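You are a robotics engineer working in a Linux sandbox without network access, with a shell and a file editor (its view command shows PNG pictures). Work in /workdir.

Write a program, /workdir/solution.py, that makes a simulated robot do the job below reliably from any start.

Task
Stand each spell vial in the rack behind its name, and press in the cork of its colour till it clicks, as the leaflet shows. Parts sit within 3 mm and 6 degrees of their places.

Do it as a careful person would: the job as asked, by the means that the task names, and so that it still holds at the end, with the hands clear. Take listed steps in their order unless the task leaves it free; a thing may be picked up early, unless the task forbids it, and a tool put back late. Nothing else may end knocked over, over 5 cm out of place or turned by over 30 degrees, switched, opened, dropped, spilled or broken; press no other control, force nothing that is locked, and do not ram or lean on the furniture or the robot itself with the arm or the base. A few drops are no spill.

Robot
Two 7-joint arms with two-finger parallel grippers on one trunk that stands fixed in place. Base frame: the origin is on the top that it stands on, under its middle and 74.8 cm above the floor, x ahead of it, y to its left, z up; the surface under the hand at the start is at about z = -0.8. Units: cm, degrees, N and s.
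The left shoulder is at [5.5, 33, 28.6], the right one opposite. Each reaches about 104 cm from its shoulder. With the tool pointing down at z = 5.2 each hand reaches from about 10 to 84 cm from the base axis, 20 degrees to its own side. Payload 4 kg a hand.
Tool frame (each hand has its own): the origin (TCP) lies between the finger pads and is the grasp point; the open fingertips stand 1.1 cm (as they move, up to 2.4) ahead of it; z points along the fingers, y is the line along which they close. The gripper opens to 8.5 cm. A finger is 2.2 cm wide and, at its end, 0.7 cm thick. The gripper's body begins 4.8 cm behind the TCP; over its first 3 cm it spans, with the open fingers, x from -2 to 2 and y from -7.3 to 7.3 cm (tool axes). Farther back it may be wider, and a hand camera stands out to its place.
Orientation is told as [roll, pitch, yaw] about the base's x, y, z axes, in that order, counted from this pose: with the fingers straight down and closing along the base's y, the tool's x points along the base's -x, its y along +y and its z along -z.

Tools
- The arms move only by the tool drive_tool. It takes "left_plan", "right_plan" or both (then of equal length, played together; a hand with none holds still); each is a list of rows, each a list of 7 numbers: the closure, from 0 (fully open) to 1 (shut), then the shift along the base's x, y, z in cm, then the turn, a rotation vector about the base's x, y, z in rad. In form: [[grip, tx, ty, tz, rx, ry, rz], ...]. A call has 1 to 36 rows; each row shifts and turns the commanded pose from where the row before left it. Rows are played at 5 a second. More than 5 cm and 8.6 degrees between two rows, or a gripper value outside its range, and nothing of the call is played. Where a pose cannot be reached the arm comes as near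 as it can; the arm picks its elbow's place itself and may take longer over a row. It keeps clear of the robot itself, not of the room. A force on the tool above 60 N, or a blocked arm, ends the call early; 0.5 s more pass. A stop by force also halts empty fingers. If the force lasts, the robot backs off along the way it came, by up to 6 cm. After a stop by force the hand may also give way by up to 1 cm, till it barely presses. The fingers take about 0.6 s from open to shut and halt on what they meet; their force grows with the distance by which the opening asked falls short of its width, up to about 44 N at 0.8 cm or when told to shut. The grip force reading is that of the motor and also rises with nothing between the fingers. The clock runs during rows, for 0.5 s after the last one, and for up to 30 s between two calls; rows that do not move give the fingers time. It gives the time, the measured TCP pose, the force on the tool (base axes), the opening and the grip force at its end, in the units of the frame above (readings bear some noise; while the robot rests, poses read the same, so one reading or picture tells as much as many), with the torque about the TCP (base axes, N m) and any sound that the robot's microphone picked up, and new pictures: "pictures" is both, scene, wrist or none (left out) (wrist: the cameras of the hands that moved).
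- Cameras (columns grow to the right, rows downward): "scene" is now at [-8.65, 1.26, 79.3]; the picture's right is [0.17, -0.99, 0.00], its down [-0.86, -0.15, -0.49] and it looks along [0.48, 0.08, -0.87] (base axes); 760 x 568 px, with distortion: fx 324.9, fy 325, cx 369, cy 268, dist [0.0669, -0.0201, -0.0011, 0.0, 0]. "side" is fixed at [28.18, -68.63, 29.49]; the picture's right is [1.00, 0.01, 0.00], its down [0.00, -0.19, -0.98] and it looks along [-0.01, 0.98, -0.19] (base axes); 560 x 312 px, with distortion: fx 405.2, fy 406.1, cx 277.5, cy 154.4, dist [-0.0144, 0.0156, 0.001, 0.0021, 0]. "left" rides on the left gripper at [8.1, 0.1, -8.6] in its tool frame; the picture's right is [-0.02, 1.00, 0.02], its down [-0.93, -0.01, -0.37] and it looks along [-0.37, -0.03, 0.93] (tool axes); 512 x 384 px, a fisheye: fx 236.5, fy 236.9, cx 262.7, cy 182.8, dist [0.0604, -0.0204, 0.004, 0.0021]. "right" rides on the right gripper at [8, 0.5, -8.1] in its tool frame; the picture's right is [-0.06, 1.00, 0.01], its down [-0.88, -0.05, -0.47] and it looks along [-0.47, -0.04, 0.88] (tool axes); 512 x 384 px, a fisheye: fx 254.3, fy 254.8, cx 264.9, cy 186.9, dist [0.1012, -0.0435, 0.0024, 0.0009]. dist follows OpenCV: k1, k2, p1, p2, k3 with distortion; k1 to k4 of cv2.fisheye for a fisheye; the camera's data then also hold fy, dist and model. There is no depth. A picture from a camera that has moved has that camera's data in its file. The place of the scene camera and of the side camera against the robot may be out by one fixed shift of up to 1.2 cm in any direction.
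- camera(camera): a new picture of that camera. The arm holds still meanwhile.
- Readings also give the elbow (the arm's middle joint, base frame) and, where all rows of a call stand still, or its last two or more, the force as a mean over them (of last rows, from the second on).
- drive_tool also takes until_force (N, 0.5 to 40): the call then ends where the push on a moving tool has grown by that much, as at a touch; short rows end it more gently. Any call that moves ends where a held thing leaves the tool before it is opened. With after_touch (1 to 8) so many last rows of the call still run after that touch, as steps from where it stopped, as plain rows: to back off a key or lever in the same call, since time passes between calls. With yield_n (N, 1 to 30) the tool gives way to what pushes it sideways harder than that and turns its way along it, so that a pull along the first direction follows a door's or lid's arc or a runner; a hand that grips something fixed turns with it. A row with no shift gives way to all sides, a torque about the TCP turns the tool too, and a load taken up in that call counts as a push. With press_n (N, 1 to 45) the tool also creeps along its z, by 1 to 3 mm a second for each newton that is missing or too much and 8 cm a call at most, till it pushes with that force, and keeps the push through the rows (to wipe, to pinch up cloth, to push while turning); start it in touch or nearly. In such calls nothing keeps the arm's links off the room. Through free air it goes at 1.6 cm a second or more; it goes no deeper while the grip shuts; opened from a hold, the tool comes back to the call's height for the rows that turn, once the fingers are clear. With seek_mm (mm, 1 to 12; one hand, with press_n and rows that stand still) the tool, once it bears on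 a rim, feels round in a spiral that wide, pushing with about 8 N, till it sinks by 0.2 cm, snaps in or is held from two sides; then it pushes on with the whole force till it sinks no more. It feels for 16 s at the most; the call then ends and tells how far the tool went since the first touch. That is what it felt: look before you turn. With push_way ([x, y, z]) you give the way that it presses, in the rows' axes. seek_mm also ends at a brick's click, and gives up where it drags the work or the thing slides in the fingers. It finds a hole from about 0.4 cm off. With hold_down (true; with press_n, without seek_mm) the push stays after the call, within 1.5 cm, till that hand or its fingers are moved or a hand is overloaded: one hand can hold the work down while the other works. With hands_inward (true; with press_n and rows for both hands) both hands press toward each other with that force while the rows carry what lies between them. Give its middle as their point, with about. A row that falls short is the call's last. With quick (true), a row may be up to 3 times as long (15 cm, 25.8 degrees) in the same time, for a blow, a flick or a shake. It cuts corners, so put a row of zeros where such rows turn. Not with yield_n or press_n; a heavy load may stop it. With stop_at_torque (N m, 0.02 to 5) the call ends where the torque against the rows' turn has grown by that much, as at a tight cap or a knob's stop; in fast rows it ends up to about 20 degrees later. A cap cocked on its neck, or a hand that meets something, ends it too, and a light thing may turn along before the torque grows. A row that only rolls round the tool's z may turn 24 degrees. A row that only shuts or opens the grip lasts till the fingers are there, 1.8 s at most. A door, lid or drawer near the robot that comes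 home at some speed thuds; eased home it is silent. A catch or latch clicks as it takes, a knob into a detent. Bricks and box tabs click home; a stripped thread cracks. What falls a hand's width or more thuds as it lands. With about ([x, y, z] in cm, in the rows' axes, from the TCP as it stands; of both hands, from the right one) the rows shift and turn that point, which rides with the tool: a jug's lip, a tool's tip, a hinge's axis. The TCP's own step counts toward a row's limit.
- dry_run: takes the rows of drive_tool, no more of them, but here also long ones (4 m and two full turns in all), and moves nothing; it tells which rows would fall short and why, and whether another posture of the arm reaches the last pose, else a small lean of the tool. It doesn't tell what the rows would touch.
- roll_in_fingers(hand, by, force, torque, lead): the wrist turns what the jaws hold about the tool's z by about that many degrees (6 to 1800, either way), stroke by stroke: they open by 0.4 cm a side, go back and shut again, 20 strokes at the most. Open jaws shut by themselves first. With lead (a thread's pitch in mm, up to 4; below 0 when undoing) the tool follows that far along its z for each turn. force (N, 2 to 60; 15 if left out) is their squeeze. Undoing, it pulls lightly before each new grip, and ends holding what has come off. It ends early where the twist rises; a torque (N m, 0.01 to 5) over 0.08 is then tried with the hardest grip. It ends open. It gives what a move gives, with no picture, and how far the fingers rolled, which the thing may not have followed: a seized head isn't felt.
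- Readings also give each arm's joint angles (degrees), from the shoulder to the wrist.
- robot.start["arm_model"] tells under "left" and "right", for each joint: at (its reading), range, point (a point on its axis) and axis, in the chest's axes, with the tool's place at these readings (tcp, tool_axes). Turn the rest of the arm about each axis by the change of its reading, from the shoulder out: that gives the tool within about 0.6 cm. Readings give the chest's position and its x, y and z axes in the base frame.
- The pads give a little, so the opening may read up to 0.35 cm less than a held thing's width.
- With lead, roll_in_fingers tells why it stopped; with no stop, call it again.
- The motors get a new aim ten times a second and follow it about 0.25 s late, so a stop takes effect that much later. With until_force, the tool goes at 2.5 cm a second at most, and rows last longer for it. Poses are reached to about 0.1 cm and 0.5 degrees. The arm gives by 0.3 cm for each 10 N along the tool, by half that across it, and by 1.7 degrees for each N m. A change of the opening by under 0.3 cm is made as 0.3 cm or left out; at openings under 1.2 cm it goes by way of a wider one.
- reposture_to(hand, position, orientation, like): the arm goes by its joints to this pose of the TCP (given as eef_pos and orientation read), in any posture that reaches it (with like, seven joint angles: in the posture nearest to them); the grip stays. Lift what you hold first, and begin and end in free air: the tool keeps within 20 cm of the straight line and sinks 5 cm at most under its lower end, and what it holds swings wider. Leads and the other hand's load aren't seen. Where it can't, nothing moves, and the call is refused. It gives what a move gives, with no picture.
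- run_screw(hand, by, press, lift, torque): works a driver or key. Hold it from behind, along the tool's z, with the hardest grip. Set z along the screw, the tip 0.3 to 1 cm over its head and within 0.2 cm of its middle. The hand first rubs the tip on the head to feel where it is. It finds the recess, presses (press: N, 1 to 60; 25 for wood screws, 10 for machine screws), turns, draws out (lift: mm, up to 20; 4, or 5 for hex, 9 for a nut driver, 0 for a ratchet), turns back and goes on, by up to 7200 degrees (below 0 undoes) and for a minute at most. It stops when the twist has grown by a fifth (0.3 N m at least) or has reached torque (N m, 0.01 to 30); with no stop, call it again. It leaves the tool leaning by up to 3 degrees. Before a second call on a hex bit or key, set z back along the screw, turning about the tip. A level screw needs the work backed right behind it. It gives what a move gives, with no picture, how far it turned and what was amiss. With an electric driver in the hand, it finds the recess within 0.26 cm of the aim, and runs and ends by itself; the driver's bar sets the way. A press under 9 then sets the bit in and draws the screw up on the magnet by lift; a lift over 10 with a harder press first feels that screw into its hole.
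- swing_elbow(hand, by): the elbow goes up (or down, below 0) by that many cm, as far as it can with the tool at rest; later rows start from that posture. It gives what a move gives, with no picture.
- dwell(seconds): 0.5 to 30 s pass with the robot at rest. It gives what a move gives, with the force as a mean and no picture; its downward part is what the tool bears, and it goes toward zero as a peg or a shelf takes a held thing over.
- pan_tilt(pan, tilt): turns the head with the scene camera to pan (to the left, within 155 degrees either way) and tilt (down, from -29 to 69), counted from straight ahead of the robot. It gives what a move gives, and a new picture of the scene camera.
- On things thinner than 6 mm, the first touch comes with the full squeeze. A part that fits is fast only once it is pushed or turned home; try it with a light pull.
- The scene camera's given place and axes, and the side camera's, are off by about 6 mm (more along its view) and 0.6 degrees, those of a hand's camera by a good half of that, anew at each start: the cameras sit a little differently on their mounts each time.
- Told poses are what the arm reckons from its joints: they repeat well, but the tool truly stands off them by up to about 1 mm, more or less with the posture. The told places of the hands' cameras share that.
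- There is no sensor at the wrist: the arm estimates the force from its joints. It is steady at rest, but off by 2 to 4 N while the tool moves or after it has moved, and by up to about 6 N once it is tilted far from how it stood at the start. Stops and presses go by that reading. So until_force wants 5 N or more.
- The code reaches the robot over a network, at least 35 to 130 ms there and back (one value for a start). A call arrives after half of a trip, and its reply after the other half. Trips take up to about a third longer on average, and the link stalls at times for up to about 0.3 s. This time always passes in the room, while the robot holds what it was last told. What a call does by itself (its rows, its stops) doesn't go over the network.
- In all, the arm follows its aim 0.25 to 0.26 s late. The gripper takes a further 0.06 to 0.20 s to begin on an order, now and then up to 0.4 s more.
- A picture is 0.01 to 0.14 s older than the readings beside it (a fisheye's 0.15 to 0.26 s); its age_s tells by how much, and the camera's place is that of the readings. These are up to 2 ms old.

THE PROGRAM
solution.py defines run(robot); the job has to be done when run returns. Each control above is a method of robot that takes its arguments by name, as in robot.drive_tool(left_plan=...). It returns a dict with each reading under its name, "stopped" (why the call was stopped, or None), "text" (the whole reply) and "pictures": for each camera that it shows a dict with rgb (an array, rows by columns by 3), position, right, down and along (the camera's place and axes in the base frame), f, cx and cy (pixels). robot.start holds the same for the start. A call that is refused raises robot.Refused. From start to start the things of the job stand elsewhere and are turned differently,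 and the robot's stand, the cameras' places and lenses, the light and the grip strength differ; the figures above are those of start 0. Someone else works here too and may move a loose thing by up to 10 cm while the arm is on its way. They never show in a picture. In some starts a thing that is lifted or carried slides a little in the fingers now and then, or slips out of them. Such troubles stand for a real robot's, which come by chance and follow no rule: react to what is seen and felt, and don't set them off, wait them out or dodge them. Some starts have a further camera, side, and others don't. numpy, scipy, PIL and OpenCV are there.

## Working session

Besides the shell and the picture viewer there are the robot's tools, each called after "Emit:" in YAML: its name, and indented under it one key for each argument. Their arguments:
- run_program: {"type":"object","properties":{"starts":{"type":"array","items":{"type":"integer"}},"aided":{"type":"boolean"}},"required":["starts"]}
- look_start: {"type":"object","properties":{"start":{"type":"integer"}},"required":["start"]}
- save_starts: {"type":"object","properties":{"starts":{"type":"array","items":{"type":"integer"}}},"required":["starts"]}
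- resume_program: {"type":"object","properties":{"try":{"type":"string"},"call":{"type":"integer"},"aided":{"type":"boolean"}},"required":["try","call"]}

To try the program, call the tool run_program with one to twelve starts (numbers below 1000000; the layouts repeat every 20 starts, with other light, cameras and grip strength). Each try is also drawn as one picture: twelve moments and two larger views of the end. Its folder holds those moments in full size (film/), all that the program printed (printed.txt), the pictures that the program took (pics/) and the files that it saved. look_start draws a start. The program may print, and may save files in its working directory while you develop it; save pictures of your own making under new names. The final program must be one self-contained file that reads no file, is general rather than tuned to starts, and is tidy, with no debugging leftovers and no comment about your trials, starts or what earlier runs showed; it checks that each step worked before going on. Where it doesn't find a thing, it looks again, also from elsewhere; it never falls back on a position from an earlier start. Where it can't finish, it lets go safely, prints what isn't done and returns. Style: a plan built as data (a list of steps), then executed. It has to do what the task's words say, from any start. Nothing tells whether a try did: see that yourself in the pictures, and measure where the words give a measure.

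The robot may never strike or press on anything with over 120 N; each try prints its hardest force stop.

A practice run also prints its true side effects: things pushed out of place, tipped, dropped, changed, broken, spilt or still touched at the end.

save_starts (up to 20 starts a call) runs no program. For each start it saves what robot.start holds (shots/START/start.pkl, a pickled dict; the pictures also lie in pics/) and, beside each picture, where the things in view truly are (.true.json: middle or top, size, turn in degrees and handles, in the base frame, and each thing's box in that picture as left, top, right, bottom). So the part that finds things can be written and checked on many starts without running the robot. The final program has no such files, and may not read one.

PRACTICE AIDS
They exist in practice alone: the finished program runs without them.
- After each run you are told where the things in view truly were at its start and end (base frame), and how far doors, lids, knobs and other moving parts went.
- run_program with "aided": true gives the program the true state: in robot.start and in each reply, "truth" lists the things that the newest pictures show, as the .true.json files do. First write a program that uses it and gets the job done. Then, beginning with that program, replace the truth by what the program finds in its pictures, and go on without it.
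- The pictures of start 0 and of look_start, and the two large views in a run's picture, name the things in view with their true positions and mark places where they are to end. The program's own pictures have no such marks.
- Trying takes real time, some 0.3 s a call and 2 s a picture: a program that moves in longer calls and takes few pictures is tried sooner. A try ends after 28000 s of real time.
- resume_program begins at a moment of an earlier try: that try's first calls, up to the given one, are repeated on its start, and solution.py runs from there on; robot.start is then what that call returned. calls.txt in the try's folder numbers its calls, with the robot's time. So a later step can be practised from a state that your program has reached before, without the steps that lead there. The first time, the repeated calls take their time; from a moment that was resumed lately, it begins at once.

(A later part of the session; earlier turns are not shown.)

```bash
cd /workdir && cat src/10_head.py src/40_*.py
```

```text
"""Stand six spell vials in their rack and press in their corks. Units: cm, degrees, N."""
import copy
import functools
import itertools
from collections import defaultdict, namedtuple
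from contextlib import suppress
from dataclasses import dataclass, field, replace

import cv2
import numpy as np
from scipy.optimize import least_squares, linear_sum_assignment
from scipy.spatial import Delaunay, KDTree
from scipy.spatial.transform import Rotation

# ---------------------------------------------------------------- the kit

COLOUR_OF = {"salt": "black", "ash": "white", "sage": "green",
             "rose": "red", "lavender": "purple", "marigold": "yellow"}
NAMES = list(COLOUR_OF)

Item = namedtuple("Item", "name kind")
VIALS, CORKS = ([Item(name, kind) for name in NAMES] for kind in ("vial", "cork"))

# Heights count from a part's foot. Its core is the middle of its coloured band or cap.
HEIGHT = {"vial": 7.5, "cork": 2.4}
CORE = {"vial": 5.2, "cork": 1.75}
RADIUS = {"vial": 1.25, "cork": 1.3}
SINK = {"vial": 2.6, "cork": 1.1}
# The leans from upright at which a part can rest, each with the height of its core.
RESTS = {"vial": {0: 5.2, 35: 5.0, 53: 4.1, 90: 1.25, 130: 2.45},
         "cork": {0: 1.75, 65: 1.45, 90: 1.3, 180: 0.65}}
UNPROPPED = {"vial": (0, 90), "cork": (0, 65, 90, 180)}     # those that need nothing to lean on

# The rack's frame lies in the middle of its top: u along the holes, v from the names to the holes.
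RACK_HALF, RACK_HEIGHT = (16.0, 4.25), 3.6
HOLE_U, HOLE_V, HOLE_RADIUS = np.arange(-12.5, 13, 5), 1.6, 1.3
LABEL_HALF, NAME_V, PATCH_V = 2.2, (-3.7, -2.1), (-2.0, -0.9)
LEAFLET_HALF, LEAFLET_SLOPE, LEAFLET_LEAN, LEAFLET_DEPTH = 21.0, 29.7, 28.0, 19.0


class Trouble(Exception):
    """A step did not go as planned."""


class DeadEnd(Trouble):
    """Trying the step again at once would not help."""


def title(item):
    return f"the {item.name if item.kind == 'vial' else COLOUR_OF[item.name]} {item.kind}"


# ---------------------------------------------------------------- geometry

UP, LEVEL = np.eye(3)[2], np.eye(3)[:2]


def wrap(angle):
    return (angle + 180.0) % 360.0 - 180.0


def heading(yaw):
    return np.array([np.cos(np.radians(yaw)), np.sin(np.radians(yaw)), 0.0])


def bearing(vector):
    return float(np.degrees(np.arctan2(vector[1], vector[0])))


def unit(vectors):
    return vectors / (np.linalg.norm(vectors, axis=-1, keepdims=True) + 1e-12)


def angle_between(a, b):
    return float(np.degrees(np.arccos(np.clip(unit(a) @ unit(b), -1, 1))))


def apart(a, b):
    """Distance as seen from above."""
    return np.linalg.norm(a[..., :2] - b[..., :2], axis=-1)


def spread(reach, step):
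    """Even steps from about -reach to reach."""
    return step * np.arange(-round(reach / step), round(reach / step) + 1)


def spheres_at(centres, radius):
    """Rows of x, y, z and radius."""
    centres = np.reshape(centres, (-1, 3))
    return np.c_[centres, np.full(len(centres), radius)]


def by_cost(options):
    """Options (cost, ...) that are possible, the cheapest first."""
    return sorted((option for option in options if option[0] < np.inf), key=lambda option: option[0])


@dataclass
class Frame:
    """A level frame: u points along its yaw, v to the left of that."""
    origin: np.ndarray
    yaw: float

    def at(self, u, v, w=0.0):
        u, v, w = (np.asarray(a, float)[..., None] for a in (u, v, w))
        return self.origin + u * heading(self.yaw) + v * heading(self.yaw + 90) + w * UP

    def local(self, points):
        offset = points - self.origin
        return offset @ heading(self.yaw), offset @ heading(self.yaw + 90)


@dataclass
class Part:
    """Where a vial or a cork is: its core, and its axis from foot to top."""
    kind: str
    core: np.ndarray
    axis: np.ndarray = field(default_factory=UP.copy)

    def at(self, height):
        return self.core + (np.asarray(height, float)[..., None] - CORE[self.kind]) * self.axis

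    @property
    def lean(self):
        """The nearest of the leans at which it can rest."""
        return min(RESTS[self.kind], key=lambda lean: abs(lean - angle_between(self.axis, UP)))

    @property
    def lies(self):
        return 0 < self.lean < 180

    @property
    def ground(self):
        """The height of what it would rest on."""
        return self.core[2] - RESTS[self.kind][self.lean]

    def spheres(self):
        """A row of spheres along the axis, and small ones round the rim."""
        height, radius = HEIGHT[self.kind], RADIUS[self.kind]
        across = np.linalg.svd(self.axis[None])[2][1:]
        ring = np.array([heading(yaw)[:2] for yaw in range(0, 360, 45)]) @ across
        return np.vstack([spheres_at(self.at(np.linspace(0.6, height - radius, int(height))), radius + 0.05),
                          spheres_at(self.at(height - 0.35) + (radius - 0.3) * ring, 0.4)])


@dataclass
class Pose:
    """A pose of the TCP: tilted about the line along which the fingers close, then turned."""
    pos: np.ndarray
    yaw: float
    tilt: float = 0.0
    roll: float = 0.0

    @property
    def turn(self):
        return Rotation.from_euler("xyz", [self.roll, self.tilt, self.yaw], degrees=True)

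    @property
    def axes(self):
        """The tool's x, y and z as columns."""
        angles = np.radians([self.roll, self.tilt, self.yaw])
        (cr, cp, cy), (sr, sp, sy) = np.cos(angles), np.sin(angles)
        return np.array([[-cy * cp, cy * sp * sr - sy * cr, -cy * sp * cr - sy * sr],
                         [-sy * cp, sy * sp * sr + cy * cr, cy * sr - sy * sp * cr],
                         [sp, cp * sr, -cp * cr]])

    @property
    def eye(self):
        """About where the hand's camera is."""
        return self.pos + self.axes @ [8.0, 0.0, -8.4]

    def shifted(self, shift):
        return replace(self, pos=self.pos + shift)

    def raised(self, height):
        return self.shifted(height * UP)

    def backed(self, distance):
        return self.shifted(-distance * self.axes[:, 2])

    def to_base(self, part):
        return Part(part.kind, self.pos + self.axes @ part.core, self.axes @ part.axis)

    def to_tool(self, part):
        return Part(part.kind, (part.core - self.pos) @ self.axes, part.axis @ self.axes)

    def bringing(self, load, place):
        """The same turn of the hand, with the core of its load at a place."""
        return self.shifted(place - self.to_base(load).core)


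# ---------------------------------------------------------------- the arms

FULL_GAP, PICK_GAP, RELEASE_GAP = 8.55, 4.6, 3.8
TOUCH_FORCE = 7

# Bends of shoulder, elbow and wrist.
READY_BENDS = (15.0, 85.0, 80.0)    # tool down, higher than the leaflet
TUCKED_BENDS = (0.0, 85.0, 108.0)   # drawn in toward the shoulder
PARKED_BENDS = (0.0, 12.0, 110.0)   # above all that the other arm sweeps
PARKED_INWARD = 40.0

# Shares of the way and of the turn: the hand turns all along, midway, first or last.
TURN_TIMINGS = [[(0, 0), *corners, (1, 1)] for corners in ([], [(0.5, 0), (0.5, 1)], [(0, 1)], [(1, 0)])]
BULGES = (0, 4, -4, 9, -9)
WIDE_BERTH, NARROW_BERTH = 2.2, 0.7


def tip_length(gap):
    """How far the fingertips stand ahead of the TCP at an opening."""
    return np.sqrt(5.7 ** 2 - (gap / 2 - 0.6) ** 2) - 3.3


def hand_boxes(gap):
    """The hand's outline as rounded boxes (middle, half size, rounding) in the tool frame."""
    tip, pad = tip_length(gap), gap / 2
    finger = [(-1.1, 1.1, pad, pad + 0.9, tip - 1.2, tip, 0),
              (-1.1, 1.1, pad, pad + 1.5, tip - 3.8, tip - 1.2, 0),
              (-1.8, 1.8, pad, pad + 3.3, tip - 5.4, tip - 3.5, 0),
              (-2.0, 2.0, 0, min(pad + 4.3, 7.3), -5.0, tip - 5.4, 0),
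              (-2.0, 2.0, 0, max(pad + 3.1, 6.8), -9.0, -5.0, 0)]
    boxes = np.array(finger + [(a, b, -d, -c, e, f, r) for a, b, c, d, e, f, r in finger] + [
        (0, 0, 0, 0, -22, -11, 3.9), (0, 0, 0, 0, -32, -25, 5.2),
        (-5.8, -3, -1.9, 1.9, -11.7, -7.3, 0), (3.5, 10.5, -2.2, 2.2, -12.2, -7.2, 0),
        (3.5, 8.2, -4.7, 4.7, -16, -13.3, 0)])
    low, high = boxes[:, 0:6:2], boxes[:, 1:6:2]
    return (low + high) / 2, (high - low) / 2, boxes[:, 6]


@dataclass
class Room:
    """What a hand must keep off: spheres (x, y, z, radius) and the table's top."""
    spheres: np.ndarray
    table: float

    def clearance(self, pose, gap, load=None):
        """The least distance from the hand, and from a part that it holds, up to 4 cm."""
        middle, half, rounding = hand_boxes(gap)
        axes = pose.axes
        lowest = pose.pos[2] + middle @ axes[2] - half @ np.abs(axes[2]) - rounding - self.table
        least = min(4.0, 4 * lowest[[0, 1, 5, 6]].min(), np.delete(lowest, [0, 1, 5, 6]).min())
        local, radius = (self.spheres[:, :3] - pose.pos) @ axes, self.spheres[:, 3]
        near = (np.hypot(local[:, 0], local[:, 1]) - radius < 15) & (local[:, 2] - radius < 12)
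        if near.any():
            local, radius = local[near, None], radius[near, None]
            outside = np.maximum(np.abs(local - middle) - half, 0)
            least = min(least, (np.linalg.norm(outside, axis=2) - rounding - radius).min())
            if load is not None:
                held = load.spheres()
                reach = np.linalg.norm(local - held[:, :3], axis=2) - held[:, 3] - radius
                least = min(least, reach.min())
        return least

    def hides(self, target, eye):
        """Whether something stands in the line of sight."""
        sight, offsets = target - eye, self.spheres[:, :3] - eye
        share = np.clip(offsets @ sight / (sight @ sight), 0, 0.9)
        misses = np.linalg.norm(offsets - share[:, None] * sight, axis=1)
        return bool((misses < self.spheres[:, 3] + 0.3 + 0.7 * share).any())


def blend(a, b, share, turn_share=None):
    turn_share = share if turn_share is None else turn_share
    return Pose(a.pos + share * (b.pos - a.pos), a.yaw + turn_share * (b.yaw - a.yaw),
                a.tilt + turn_share * (b.tilt - a.tilt), a.roll + turn_share * (b.roll - a.roll))


def closure(gap):
    return float(np.clip(1 - gap / FULL_GAP, 0, 1))


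def row_between(a, b, gap):
    return [closure(gap), *map(float, b.pos - a.pos),
            *map(float, (b.turn * a.turn.inv()).as_rotvec())]


def rows_along(path, gap, stride, swing=8.0):
    """Rows of drive_tool that lead through the poses of a path."""
    rows = []
    for a, b in zip(path, path[1:]):
        b = replace(b, yaw=a.yaw + wrap(b.yaw - a.yaw))
        turn = np.degrees((b.turn * a.turn.inv()).magnitude())
        count = int(max(np.linalg.norm(b.pos - a.pos) / stride, turn / swing)) + 1
        steps = [blend(a, b, k / count) for k in range(count + 1)]
        rows += [row_between(p, q, gap) for p, q in zip(steps, steps[1:])]
    return rows


def first_rows(rows, most_turn=np.inf, most_sweep=np.inf):
    """As many rows as one call takes, within a turn (rad) and a way that the wrist may sweep."""
    shifts, turns = np.linalg.norm(np.array(rows[:36])[:, 1:].reshape(-1, 2, 3), axis=2).cumsum(0).T
    return rows[:max(1, np.count_nonzero((turns < most_turn) & (shifts + 25 * turns < most_sweep)))]


class Link:
    """The robot, its newest readings and the count of clicks that it has heard."""

    def __init__(self, robot):
        self.robot, self.readings, self.clicks = robot, dict(robot.start), 0

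    def call(self, control, **arguments):
        try:
            reply = getattr(self.robot, control)(**arguments)
        except self.robot.Refused as refusal:
            raise Trouble(f"{control} was refused: {refusal}") from None
        self.readings.update(reply)
        self.clicks += any(line.startswith("heard") and ("snap" in line or "click" in line)
                           for line in reply["text"].splitlines())
        return reply


class Arm:
    """One arm: what it reaches with its elbow up, and how it gets there."""

    def __init__(self, link, hand):
        self.link, self.hand, self.camera = link, hand, Camera()
        self.side = 1 if hand == "left" else -1
        self.model = link.readings["arm_model"][hand]
        self.chest = np.array(link.readings["chest position"])
        points = np.vstack([self.model["point"], self.model["tcp"]]) + self.chest
        self.shoulder = np.append(points[0, :2], points[1, 2])
        self.upper, self.fore, self.wrist = np.linalg.norm(np.diff(points[1::2], axis=0), axis=1)
        self.gap = FULL_GAP         # the opening asked for
        self.load = None            # the part in the fingers, in the tool frame
        self.parked = False

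    def reading(self, name):
        return self.link.readings[f"{self.hand}_{name}"]

    @property
    def pose(self):
        roll, tilt, yaw = self.reading("orientation")
        return Pose(np.array(self.reading("eef_pos"), float), yaw, tilt, roll)

    @property
    def grips(self):
        return 2.1 < self.reading("finger_gap") < 3.5

    # -- reach

    def wrist_offset(self, pose):
        return pose.backed(self.wrist).pos - self.shoulder

    def twist(self, pose):
        """The last joint's turn from its stop, 0 to 360 degrees."""
        return (pose.yaw - bearing(self.wrist_offset(pose))) % 360

    def reach_limits(self, height):
        """How near and how far out the wrist may be at a height above the shoulder."""
        def leg(length, rise):
            return np.sqrt(max(length ** 2 - rise ** 2, 0))

        return max(20, leg(28.2, height), leg(self.fore, self.upper - height) - 3), leg(72, height)

    def elbow_offset(self, wrist):
        """Where the raised elbow is for a place of the wrist, both counted from the shoulder."""
        span = np.linalg.norm(wrist)
        rise = np.arcsin(wrist[2] / span) + np.arccos(
            (self.upper ** 2 + span ** 2 - self.fore ** 2) / (2 * self.upper * span))
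        return self.upper * (np.cos(rise) * heading(bearing(wrist)) + np.sin(rise) * UP)

    def strain(self, *poses):
        """How awkward the worst of some poses is for the arm: 0 if easy, infinite if out of reach."""
        worst = 0.0
        for pose in poses:
            offset = self.wrist_offset(pose)
            span, out = np.linalg.norm(offset), np.hypot(offset[0], offset[1])
            near, far = self.reach_limits(offset[2])
            if not near < out < far:
                return np.inf
            bend = angle_between(offset - self.elbow_offset(offset), pose.axes[:, 2])
            slack = abs(wrap(self.twist(pose)))
            if not 12 < bend < 110 or slack < 12:
                return np.inf
            worst = max(worst, max(33 - span, span - 68, 0) / 4 + max(22 - bend, bend - 100, 0) / 12
                        + max(35 - slack, 0) / 20)
        return worst

    def in_reach(self, pose):
        """The pose, moved in or out if it lies too far from the shoulder or too near it."""
        offset = self.wrist_offset(pose)
        (near, far), out = self.reach_limits(offset[2]), np.hypot(offset[0], offset[1])
        return pose.shifted((np.clip(out, near + 0.8, far - 0.8) - out) * heading(bearing(offset)))

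    def crossing(self, a, b, timing, bulge, step):
        """Poses from one to another in steps of about a length, on a way that bulges to one side."""
        sideways = bulge * heading(bearing(b.pos - a.pos) + 90)
        lengths = apart(a.pos, b.pos) + abs(bulge), max(abs(b.yaw - a.yaw), abs(b.tilt - a.tilt)) / 2.2
        yield self.in_reach(a)
        for c, d in zip(np.array(timing), timing[1:]):
            for share, turn_share in np.linspace(c, d, int(max((d - c) * lengths) / step) + 2)[1:]:
                detour = min(1, 5 * share, 5 - 5 * share) * sideways
                yield self.in_reach(blend(a, b, share, turn_share).shifted(detour))

    def route(self, start, goal, room, gap, load=None, margins=(WIDE_BERTH, NARROW_BERTH)):
        """The lowest clear path, up, across and down, to a goal; None if there is none.

        A narrow way is taken in shorter steps, and so more slowly.
        """
        swept = wrap(bearing(self.wrist_offset(goal)) - bearing(self.wrist_offset(start)))
        goal = replace(goal, yaw=start.yaw + swept + self.twist(goal) - self.twist(start))
        clearance = functools.partial(room.clearance, gap=2 * RADIUS[load.kind] if load else gap, load=load)
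        ends, levels = [clearance(start), clearance(goal)], []
        for lift in (0, 1.5, 3, 5, 7, 10, 14, 19, 25):
            pair = [p.raised(max(start.pos[2], goal.pos[2]) + lift - p.pos[2]) for p in (start, goal)]
            if min(map(clearance, pair)) < min(0.3, *ends) - 0.2:
                break
            levels.append(pair)
        for margin, bulge, (a, b), timing in itertools.product(margins, BULGES, levels, TURN_TIMINGS):
            path = []
            for pose in self.crossing(a, b, timing, bulge, 1.55 * margin):
                near_ends = [end - 0.5 + apart(pose.pos, p.pos) / 3 for end, p in zip(ends, (start, goal))]
                if self.strain(pose) == np.inf or clearance(pose) < min(margin, *near_ends):
                    break
                path.append(pose)
            else:
                return path + [goal]
        return None

    def can_follow(self, path):
        """Ask the robot whether the arm gets along a path."""
        path = [self.pose] + path
        keep = np.unique(np.linspace(0, len(path) - 1, 36).round().astype(int))
        rows = first_rows([row_between(path[i], path[j], self.gap) for i, j in zip(keep, keep[1:])], 12)
        return "fall short" not in self.link.call("dry_run", **{f"{self.hand}_plan": rows})["text"]

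    # -- moves

    def still(self, count):
        return [[closure(self.gap)] + [0.0] * 6 for _ in range(count)]

    def play(self, rows, pictures="none", **options):
        """Play rows till they end or are stopped.

        The elbow drifts on the way, so they go in stages: the nearer it is to a wall, the shorter.
        """
        while True:
            outward = (self.reading("elbow") - self.shoulder) @ heading(75 * self.side)
            stage = first_rows(rows, most_sweep=np.clip(10 - outward, 9, 35))
            plan, rows = {f"{self.hand}_plan": stage}, rows[len(stage):]
            reply = self.link.call("drive_tool", **plan, pictures="none" if rows else pictures, **options)
            if reply["stopped"] or not rows:
                return reply
            self.raise_elbow()

    def raise_elbow(self):
        """Swing the elbow back up if it has sunk to one side."""
        outer_side = heading(bearing(self.wrist_offset(self.pose)) + 90 * self.side)
        if not -12 < (self.reading("elbow") - self.shoulder) @ outer_side < 5:
            with suppress(Trouble):
                self.link.call("swing_elbow", hand=self.hand, by=30)

    def nudge(self, shifts):
        return self.play([[closure(self.gap), *map(float, shift), 0.0, 0.0, 0.0] for shift in shifts])

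    def drive(self, path, stride=3.6, rest=0, **options):
        return self.play(rows_along([self.pose] + path, self.gap, stride) + self.still(rest), **options)

    def follow(self, path, leeway=0.8, **options):
        """Move through poses, and make sure that the hand arrived."""
        reply = self.drive(path, **options)
        if reply["stopped"]:
            raise Trouble(f"the {self.hand} arm was {reply['stopped']}")
        miss = self.pose.turn * path[-1].turn.inv()
        if np.linalg.norm(self.pose.pos - path[-1].pos) > leeway or np.degrees(miss.magnitude()) > 3:
            raise Trouble(f"the {self.hand} arm fell short of its goal")
        return reply

    def look_from(self, path, **options):
        """Follow a path and take a picture, once the hand is at rest at its end."""
        reply = self.follow(path, rest=3, pictures="wrist", **options)
        view, pose = View(reply["pictures"][self.hand], self.camera), self.pose
        corners = np.array(list(itertools.product((-1, 1), repeat=3)))
        middles, halves, _ = hand_boxes(self.reading("finger_gap"))
        for middle, half in zip(middles, halves):
            if middle[2] > -5:
                view.hide(pose.pos + (middle + corners * half) @ pose.axes.T)
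        return view

    def way_to(self, goal, room):
        path = self.route(self.pose, goal, room, self.gap, self.load)
        if path is None:
            raise Trouble(f"the {self.hand} arm has no clear way to its goal")
        return path

    def touch(self, path):
        """Go slowly along a path till something is touched; tells whether it was."""
        return bool(self.drive(path, stride=0.3, until_force=TOUCH_FORCE)["stopped"])

    def set_gap(self, gap):
        self.gap = gap
        self.play(self.still(2))

    def fold(self, azimuth, bends):
        """Go by the joints to an elbow-up posture in the upright plane of an azimuth."""
        joints = [float(-self.side * azimuth), bends[0], 0.0, bends[1], 0.0, bends[2], 130.0]
        place = np.array(self.model["tcp"])
        axes = Rotation.from_matrix(np.transpose(self.model["tool_axes"]) * [-1, 1, -1])
        for k in reversed(range(7)):
            point, axis = np.array(self.model["point"][k]), unit(np.array(self.model["axis"][k]))
            turn = Rotation.from_rotvec(axis * (joints[k] - self.model["at"][k]), degrees=True)
            place, axes = point + turn.apply(place - point), turn * axes
        reply = self.link.call("reposture_to", hand=self.hand, position=(place + self.chest).tolist(),
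                               orientation=axes.as_euler("xyz", degrees=True).tolist(), like=joints)
        if reply["stopped"]:
            raise Trouble(f"the {self.hand} arm was {reply['stopped']}")
        self.parked = bends == PARKED_BENDS

    def park(self):
        """Rise clear of the work and fold up."""
        if self.parked:
            return
        if self.pose.pos[2] < 28:
            offset = self.wrist_offset(self.pose)
            inward = min(58 - np.hypot(offset[0], offset[1]), 0) * heading(bearing(offset))
            self.drive([self.in_reach(self.pose.raised(30 - self.pose.pos[2]).shifted(inward))])
        for bends in (TUCKED_BENDS, PARKED_BENDS):
            self.fold(-self.side * PARKED_INWARD, bends)

    def get_ready(self, place):
        """Unfold toward a place, if parked."""
        if self.parked:
            self.fold(-self.side * PARKED_INWARD, TUCKED_BENDS)
            self.fold(bearing(place - self.shoulder), READY_BENDS)
        self.raise_elbow()


def body_spheres(arms):
    """The columns of both arms and the head's mast, with the margin that the robot keeps."""
    columns = [(*arm.shoulder[:2], z, 5.8 if z < 20 else 7.5) for arm in arms for z in range(0, 60, 3)]
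    foot = [(0, 0, 0, 6.5), (0, 0, 3, 6.3)] + [(x, y, 9, 1.9) for x in (0, 2, 4, 6) for y in (-1.3, 1.3)]
    mast = [(-0.25 * (z - 10), 0, z, 3.5) for z in range(10, 60, 3)]
    return np.array(columns + foot + mast, float)
```

```bash
cd /workdir && cat src/50_bench.py
```

```text
# ---------------------------------------------------------------- what is known of the work

FAINT, LIKELY, SURE = 0.42, 0.55, 0.75     # ratings of a part
ELBOW_ROOM = 9.0                # free room taken for granted beside the kit and the robot
FINGER_ROOM = 3.5               # and beside a part that has been moved
KIT_REACH, SHOVE = 36.0, 12.0   # how far a part is expected from the rack, and from where it was


class Bench:
    """The rack, the leaflet and the parts, as the pictures last showed them."""

    def __init__(self, rack, leaflet, body):
        self.rack, self.leaflet, self.body = rack, leaflet, body
        self.hole_u = {}            # name: where along the rack its hole is
        self.loose = {}             # item: where it rests on the table
        self.last_seen = {}         # item: where to begin looking for it
        self.first_score = {}       # item: how clearly it showed when it was first found
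        self.evidence = {}          # item: the best views of it as it rests
        self.letdowns = defaultdict(list)       # item: places where it turned out not to be
        self.seated, self.clicked = set(), set()
        self.tried_grasps = []
        self.fallen = set()         # items that may have fallen or tipped
        self.sides = np.array([-1.0, 1.0]) * (LEAFLET_HALF + ELBOW_ROOM)
        self.make_room(np.vstack([body[:, :3], rack.at([-RACK_HALF[0], RACK_HALF[0]], 0)]), ELBOW_ROOM)

    @property
    def table(self):
        return self.rack.origin[2] - RACK_HEIGHT

    def seat(self, item):
        """Where a part belongs."""
        foot = -SINK["vial"] + (HEIGHT["vial"] - SINK["cork"] if item.kind == "cork" else 0)
        return Part(item.kind, self.rack.at(self.hole_u[item.name], HOLE_V, foot + CORE[item.kind]))

    def on_table(self, part):
        return part.ground < self.table + RACK_HEIGHT / 2

    def touches_rack(self, part):
        axis = part.at(np.linspace(0, HEIGHT[part.kind], 9))
        return KDTree(rack_spheres(self.rack)[:, :3]).query(axis)[0].min() < RADIUS[part.kind] + 1.3

    def knows(self, item):
        return item in self.loose or item in self.seated

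    def note(self, item, part, views):
        self.loose[item], self.last_seen[item] = part, part.core
        self.evidence[item] = sorted(views, key=lambda view: -ratings([view], part)[item.name])[:3]

    def forget(self, item, place):
        """A part that has been handled is somewhere near a place, with any lean."""
        self.loose.pop(item, None)
        self.seated.discard(item)
        self.clicked.discard(item)
        self.fallen.add(item)
        self.last_seen[item] = place

    def let_down(self, item):
        """A loose part turned out not to be where it was thought to be."""
        self.last_seen[item] = self.loose.pop(item).core
        self.letdowns[item].append(self.last_seen[item])

    def things(self, *but):
        """Spheres for all that stands on the table, but for some items."""
        parts = {**self.loose, **{item: self.seat(item) for item in self.seated}}
        return np.vstack([self.body, rack_spheres(self.rack), leaflet_spheres(self.leaflet)]
                         + [part.spheres() for item, part in parts.items() if item not in but])

    def footings(self, *but):
        """The things' spheres that are near the table's top."""
        things = self.things(*but)
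        return things[things[:, 2] < self.table + 12]

    def room(self, *but):
        """The things, and as huge spheres the walls that may stand beside and behind them."""
        walls = self.leaflet.at([*(self.sides + [-1e4, 1e4]), 0], [0, 0, LEAFLET_DEPTH + 1e4])
        return Room(np.vstack([self.things(*but), spheres_at(walls, 1e4)]), self.table)

    def wall_distance(self, places):
        """How near some places come to the walls beside the things."""
        across, _ = self.leaflet.local(places)
        return min(across.min() - self.sides[0], self.sides[1] - across.max())

    def free_spots(self, middle, reach, cell, margin, *but):
        """Points of the table near a place that lie a margin away from all things, and how far."""
        spots = Frame(np.append(middle[:2], self.table), 0).at(
            *np.meshgrid(spread(reach, cell), spread(reach, cell))).reshape(-1, 3)
        things = self.footings(*but)
        distances, nearest = KDTree(things[:, :2]).query(spots[:, :2])
        free, (u, v) = distances - things[nearest, 3], self.leaflet.local(spots)
        keep = (free > margin) & (v < LEAFLET_DEPTH * (np.abs(u) > LEAFLET_HALF))
        return spots[keep], free[keep]

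    def learn(self, views):
        """From the hands' first pictures: the cameras' errors, the rack, its order and the parts."""
        overviews = list({id(view.camera): view for view in reversed(views)}.values())
        _, rack = spot_rack(overviews[0], self.rack, 12, range(-30, 31, 2))
        rack, counts = fit_rack(views, rack, (0.9, 0.7, 0.5, 0.3, 0.2, 0.15),
                                [view.camera for view in overviews])
        if np.percentile(counts, 25) < 90:
            raise Trouble("the pictures of the rack do not agree")
        for view in overviews:
            between_holes = rack.at(*np.meshgrid(HOLE_U[1:] - 2.5, HOLE_V + spread(1.5, 0.5)))
            grey = np.median(read(view.raw, view.project(between_holes)), axis=(0, 1))
            view.camera.gains = grey.mean() / grey
        self.rack, self.hole_u = rack, read_order(views, rack)
        near = Frame(np.append(self.leaflet.origin[:2], self.table), self.leaflet.yaw)
        _, self.leaflet = spot_leaflet(views, near, 3.2, range(-5, 6), 0.4)
        self.search(VIALS + CORKS, views, rack.at(0, -10), 42, LIKELY)

    def make_room(self, places, margin):
        """Take the room as free only beside what is known to stand in it."""
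        across, _ = self.leaflet.local(places)
        self.sides = np.array([min(self.sides[0], across.min() - margin),
                               max(self.sides[1], across.max() + margin)])

    def search(self, items, views, middle, reach, least, on_rack=False):
        """Look for items round a place, on the table or on the rack's top, and note what is found.

        What has been seen before may since have tipped. Each find is blanked out of the
        pictures before the next is judged, lest it pass for another part behind it.
        """
        items, things, parts = list(items), self.things(*items), []
        if on_rack:
            spots = self.rack.at(*np.meshgrid(*(spread(half, 0.45) for half in RACK_HALF))).reshape(-1, 3)
            spots, things = spots[apart(spots, middle) < reach], things[things[:, 2] > self.rack.origin[2]]
        else:
            spots, _ = self.free_spots(middle, reach, 0.45, 0.8, *items)
        views, leans = [view.without(things) for view in views], UNPROPPED if on_rack else RESTS
        for kind, lean in ((kind, lean) for kind in leans for lean in leans[kind]):
            names = [i.name for i in items if i.kind == kind and (lean == 0 or i in self.last_seen)]
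            if names and len(spots):
                parts += sightings(views, kind, names, spots, lean)
        while items and parts:
            score, item, part = self.best_match(items, parts, views)
            items.remove(item)
            if score > min(least, 0.85 * self.first_score.get(item, 1)):
                as_laid_out = item not in self.last_seen and score > SURE
                self.make_room(part.core, ELBOW_ROOM if as_laid_out else FINGER_ROOM)
                self.note(item, part, views)
                self.first_score.setdefault(item, score)
                parts = [other for other in parts if apart(other.core, part.core) > 2.4]
                views = [view.without(part.spheres()) for view in views]

    def best_match(self, items, parts, views):
        """The surest (score, item, part) in the best pairing of items and sighted parts."""
        scores = np.array([[rated[item.name] * self.trust(item, part) * (item.kind == part.kind)
                            for item in items] for part in parts for rated in [beliefs(views, part)]])
        row, column = max(zip(*linear_sum_assignment(-scores ** 2)), key=lambda pair: scores[pair])
        return scores[row, column], items[column], parts[row]

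    def trust(self, item, part):
        """A sighting counts less if the part would have tipped or strayed, or was not there before."""
        if part.lean not in UNPROPPED[part.kind] and not self.touches_rack(part):
            return 0.0
        tipped = item in self.loose and part.lean != self.loose[item].lean
        uncaused = part.lean != 0 and not self.fallen
        strayed = apart(part.core, self.rack.origin) - KIT_REACH
        if item in self.last_seen:
            strayed = min(strayed, apart(part.core, self.last_seen[item]) - SHOVE)
        letdowns = sum(apart(place, part.core) < 1.5 for place in self.letdowns[item])
        return 0.9 ** (tipped + uncaused + max(strayed, 0) / 2 + letdowns)

    def trace(self, item, views, middle, reach, least):
        """Seek a part on the table; a fallen one also in its seat, if it was lost there, and on the rack."""
        self.search([other for other in VIALS + CORKS if not self.knows(other)], views, middle, reach, least)
        if self.knows(item) or item not in self.fallen:
            return
        if apart(self.last_seen[item], self.seat(item).core) < 4 and self.shows_seated(item, views, least):
            self.seated.add(item)
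        else:
            self.search([item], views, self.rack.origin, 20, SURE, on_rack=True)

    def refresh(self, item, view):
        """See from above a part whether it has tipped, and whether any near it have been moved."""
        place, on_rack = self.loose[item].core, not self.on_table(self.loose[item])
        self.search([item], self.evidence[item] + [view], place, 2, SURE, on_rack)
        unseen = [other for other, part in self.loose.items()
                  if apart(part.core, place) < 20 and beliefs([view], part)[other.name] < FAINT]
        self.search([other for other in unseen if other != item], [view], place, 9, SURE)

    def confirm(self, item, views, reach, shaded=False):
        """Measure a loose part anew; the last picture with a clear sight of it has to show it.

        In the hand's shadow its shape counts, whichever colour it seems to have.
        """
        part, room = self.loose[item], self.room(item)
        views = [view for view in views if not room.hides(part.core, view.place)]
        if views:
            part = refine(views, part, item.name, reach)
            scores = beliefs(views[-1:], part)
            if (max(scores.values()) if shaded else scores[item.name]) < FAINT:
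                self.let_down(item)
                raise Trouble(f"{title(item)} is not where it was")
        self.loose[item] = part
        return part

    def shows_seated(self, item, views, least):
        part = refine(views, self.seat(item), item.name, 0.3)
        return beliefs(views, part)[item.name] > least

    def track_rack(self, view):
        """Measure the rack anew; where its edges are not as expected, see if it was moved."""
        rack, (count,) = fit_rack([view], self.rack, (0.4, 0.25, 0.15))
        if count < 60:
            _, moved = spot_rack(view, self.rack, 12, range(-44, 45, 2))
            moved, (other_count,) = fit_rack([view], moved, (0.5, 0.3, 0.15))
            if other_count > count + 25:
                rack, count = moved, other_count
        if count >= 45:
            self.rack = rack


# ---------------------------------------------------------------- how to take and put a part

GRIP_DEPTH, OFF_CENTRE, HOVER, LIFT = 1.4, 0.7, 7.0, 3.2


def grasp_pose(part, yaw, tilt):
    """The fingers hold a part at its core, with their tips clear of what it rests on."""
    pose = Pose(part.core, yaw, tilt).backed(GRIP_DEPTH)
    return above(pose, part.ground)


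def above(pose, ground):
    """The pose, raised if need be till gripping fingertips clear the ground."""
    lowest = pose.pos[2] + tip_length(2.5) * pose.axes[2, 2] - 1.1 * abs(pose.axes[2, 0])
    return pose.raised(max(ground + 0.3 - lowest, 0))


def crosswise(pose, part):
    """Whether the fingers meet a part's ends: such a grip only serves to bring it into the open."""
    return abs(part.axis @ pose.axes[:, 1]) > 0.2


def resting_tilts(load):
    """For each lean at which the part in the hand can be put down, the hand's tilt."""
    tilts = np.arange(-57.0, 58.0)
    rises = np.sin(np.radians(tilts)) * load.axis[0] - np.cos(np.radians(tilts)) * load.axis[2]
    leans = np.degrees(np.arccos(np.clip(rises, -1, 1)))
    best = {lean: np.argmin(np.abs(leans - lean) + np.abs(tilts) / 20) for lean in UNPROPPED[load.kind]}
    return {lean: tilts[k] for lean, k in best.items() if abs(leans[k] - lean) < 3}


def pose_cost(bench, arm, pose, room, gap, keenness):
    """How poor a pose is for taking or leaving a part; the camera best faces the rack's names."""
    strain = arm.strain(pose, pose.backed(HOVER), pose.raised(HOVER))
    if strain == np.inf:
        return strain
    free = min(room.clearance(p, gap) for p in (pose, pose.backed(3), pose.backed(HOVER), pose.raised(4)))
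    elbows = arm.shoulder + [arm.elbow_offset(arm.wrist_offset(p)) for p in (pose, pose.backed(HOVER))]
    drift = 0.4 * max(abs(pose.tilt) - 20, 0)       # of the elbow, when the hand is much tilted
    free = min(free, (bench.wall_distance(elbows) - ELBOW_ROOM - drift) / 4 + 0.4)
    askew = abs(wrap(pose.yaw - bench.rack.yaw - 90))
    return strain + 3 * max(1.2 - free, 0) + keenness * askew if free > 0.3 else np.inf


def grasps(bench, arm, item):
    """Options (cost, pose) for taking a loose part: the best few of each tilt, off centre if need be."""
    part, room = bench.loose[item], bench.room(item)
    failed = [pose for pose in bench.tried_grasps if apart(pose.pos, part.core) < 2]

    def cost(pose):
        repeats = sum(abs(wrap(pose.yaw - old.yaw)) < 30 for old in failed)
        blind = sum(room.hides(part.core, p.eye) for p in (pose, pose.backed(HOVER)))
        return (pose_cost(bench, arm, pose, room, PICK_GAP, 0.01) + abs(pose.tilt) / 15
                + 1.5 * repeats + 0.6 * blind ** 2 + 3 * crosswise(pose, part))

    def options(offset):
        for tilt in (0, 15, -15, 25, -25, 35, -35, 42, -42) + ((48, -48, 55, -55) if part.lean else ()):
            spacing = 8 if not part.lies else 15 if item in CORKS and abs(tilt) < 20 else 180
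            poses = [grasp_pose(part, yaw, tilt).shifted(offset * heading(yaw))
                     for yaw in bearing(part.axis) + np.arange(0, 360, spacing)]
            yield from by_cost((cost(pose) + 4 * abs(offset), pose) for pose in poses)[:4]

    return list(options(0)) or [*options(OFF_CENTRE), *options(-OFF_CENTRE)]


def in_the_way(bench, arms, item):
    """If no hand can take a part, a neighbour that has to be set aside first; else None."""
    def can_take(wanted, without=None):
        cleared = copy.copy(bench)
        cleared.loose = {other: part for other, part in bench.loose.items() if other != without}
        return any(grasps(cleared, arm, wanted) for arm in arms)

    if can_take(item):
        return None
    nearest = sorted(bench.loose, key=lambda other: apart(bench.loose[other].core, bench.loose[item].core))
    return next((other for other in nearest[1:4] if can_take(item, other) and can_take(other)), None)


def seatings(bench, arm, item, load):
    """Options (cost, pose) in which the hand has its load in its seat."""
    tilt, room = resting_tilts(load).get(0, 90), bench.room(item, Item(item.name, "vial"))
    poses = [Pose(np.zeros(3), yaw, tilt).bringing(load, bench.seat(item).core)
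             for yaw in range(0, 360, 12) if abs(tilt) < 28]
    return by_cost((pose_cost(bench, arm, pose, room, RELEASE_GAP, 0.02), pose) for pose in poses)[:4]


def stopovers(bench, arms, lean, arm, item, load):
    """Options (cost, pose) for putting a load down with some lean, where it is handy to take again."""
    room, front, tilt = bench.room(item), bench.rack.at(0, -10), resting_tilts(load).get(lean)
    if tilt is None:
        return []
    spots, free = bench.free_spots(front, 27, 3.0, 2.5, item)
    on_table = Delaunay(bench.footings(item)[:, :2]).find_simplex(spots[:, :2]) >= 0
    costs = np.where(on_table, np.maximum(7 - free, 0) / 2 + apart(spots, front) / 15, np.inf)

    def way_down(spot, yaw):
        pose = Pose(spot, yaw, tilt).bringing(load, spot + RESTS[load.kind][lean] * UP)
        part, pose = pose.to_base(load), above(pose, bench.table)
        cost = pose_cost(bench, arm, pose, room, PICK_GAP, 0)
        if cost == np.inf or room.clearance(pose, PICK_GAP, load) < 0.3:
            return np.inf, pose
        retakes = ([grasp_pose(part, bearing(part.axis), 42)] if lean else
                   [grasp_pose(part, bench.rack.yaw + turn, 0) for turn in (0, 90, 180)])
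        cost += min(pose_cost(bench, taker, grasp, room, PICK_GAP, 0) for taker in arms for grasp in retakes)
        return cost, pose

    return by_cost((spot_cost + cost, pose) for spot_cost, spot in by_cost(zip(costs, spots))[:30:3]
                   for cost, pose in by_cost(way_down(spot, yaw) for yaw in range(0, 360, 30))[:2])[:6]


def transfers(bench, arms, item):
    """Ways (arm, path) to bring a standing part to its seat, else to a stopover, the best first.

    A path begins above the part, with the grasp as its second pose.
    """
    part, room = bench.loose[item], bench.room(item)
    takes = by_cost((cost + 0.8 * arm.parked, arm, pose)
                    for arm in arms for cost, pose in grasps(bench, arm, item))

    def options(endings):
        known = {}
        for cost, arm, grasp in takes:
            load = grasp.to_tool(part)
            hold = arm, *load.axis.round(2)
            if hold not in known:
                known[hold] = endings(arm, item, load)
            if known[hold]:
                yield cost + known[hold][0][0], arm, grasp, known[hold]

    goals = [functools.partial(stopovers, bench, arms, lean) for lean in UNPROPPED[item.kind]]
    if part.lean == 0 and bench.on_table(part):
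        goals.insert(0, functools.partial(seatings, bench))
    for pending in map(options, goals):
        while batch := by_cost(itertools.islice(pending, 12)):
            for _, arm, grasp, ends in batch:
                routes = (arm.route(grasp.raised(LIFT), end.raised(SINK[item.kind] + LIFT), room, 0,
                                    grasp.to_tool(part), margins=[2 * NARROW_BERTH]) for _, end in ends)
                if carry := next(filter(None, routes), None):
                    yield arm, [grasp.backed(HOVER), grasp] + carry
```

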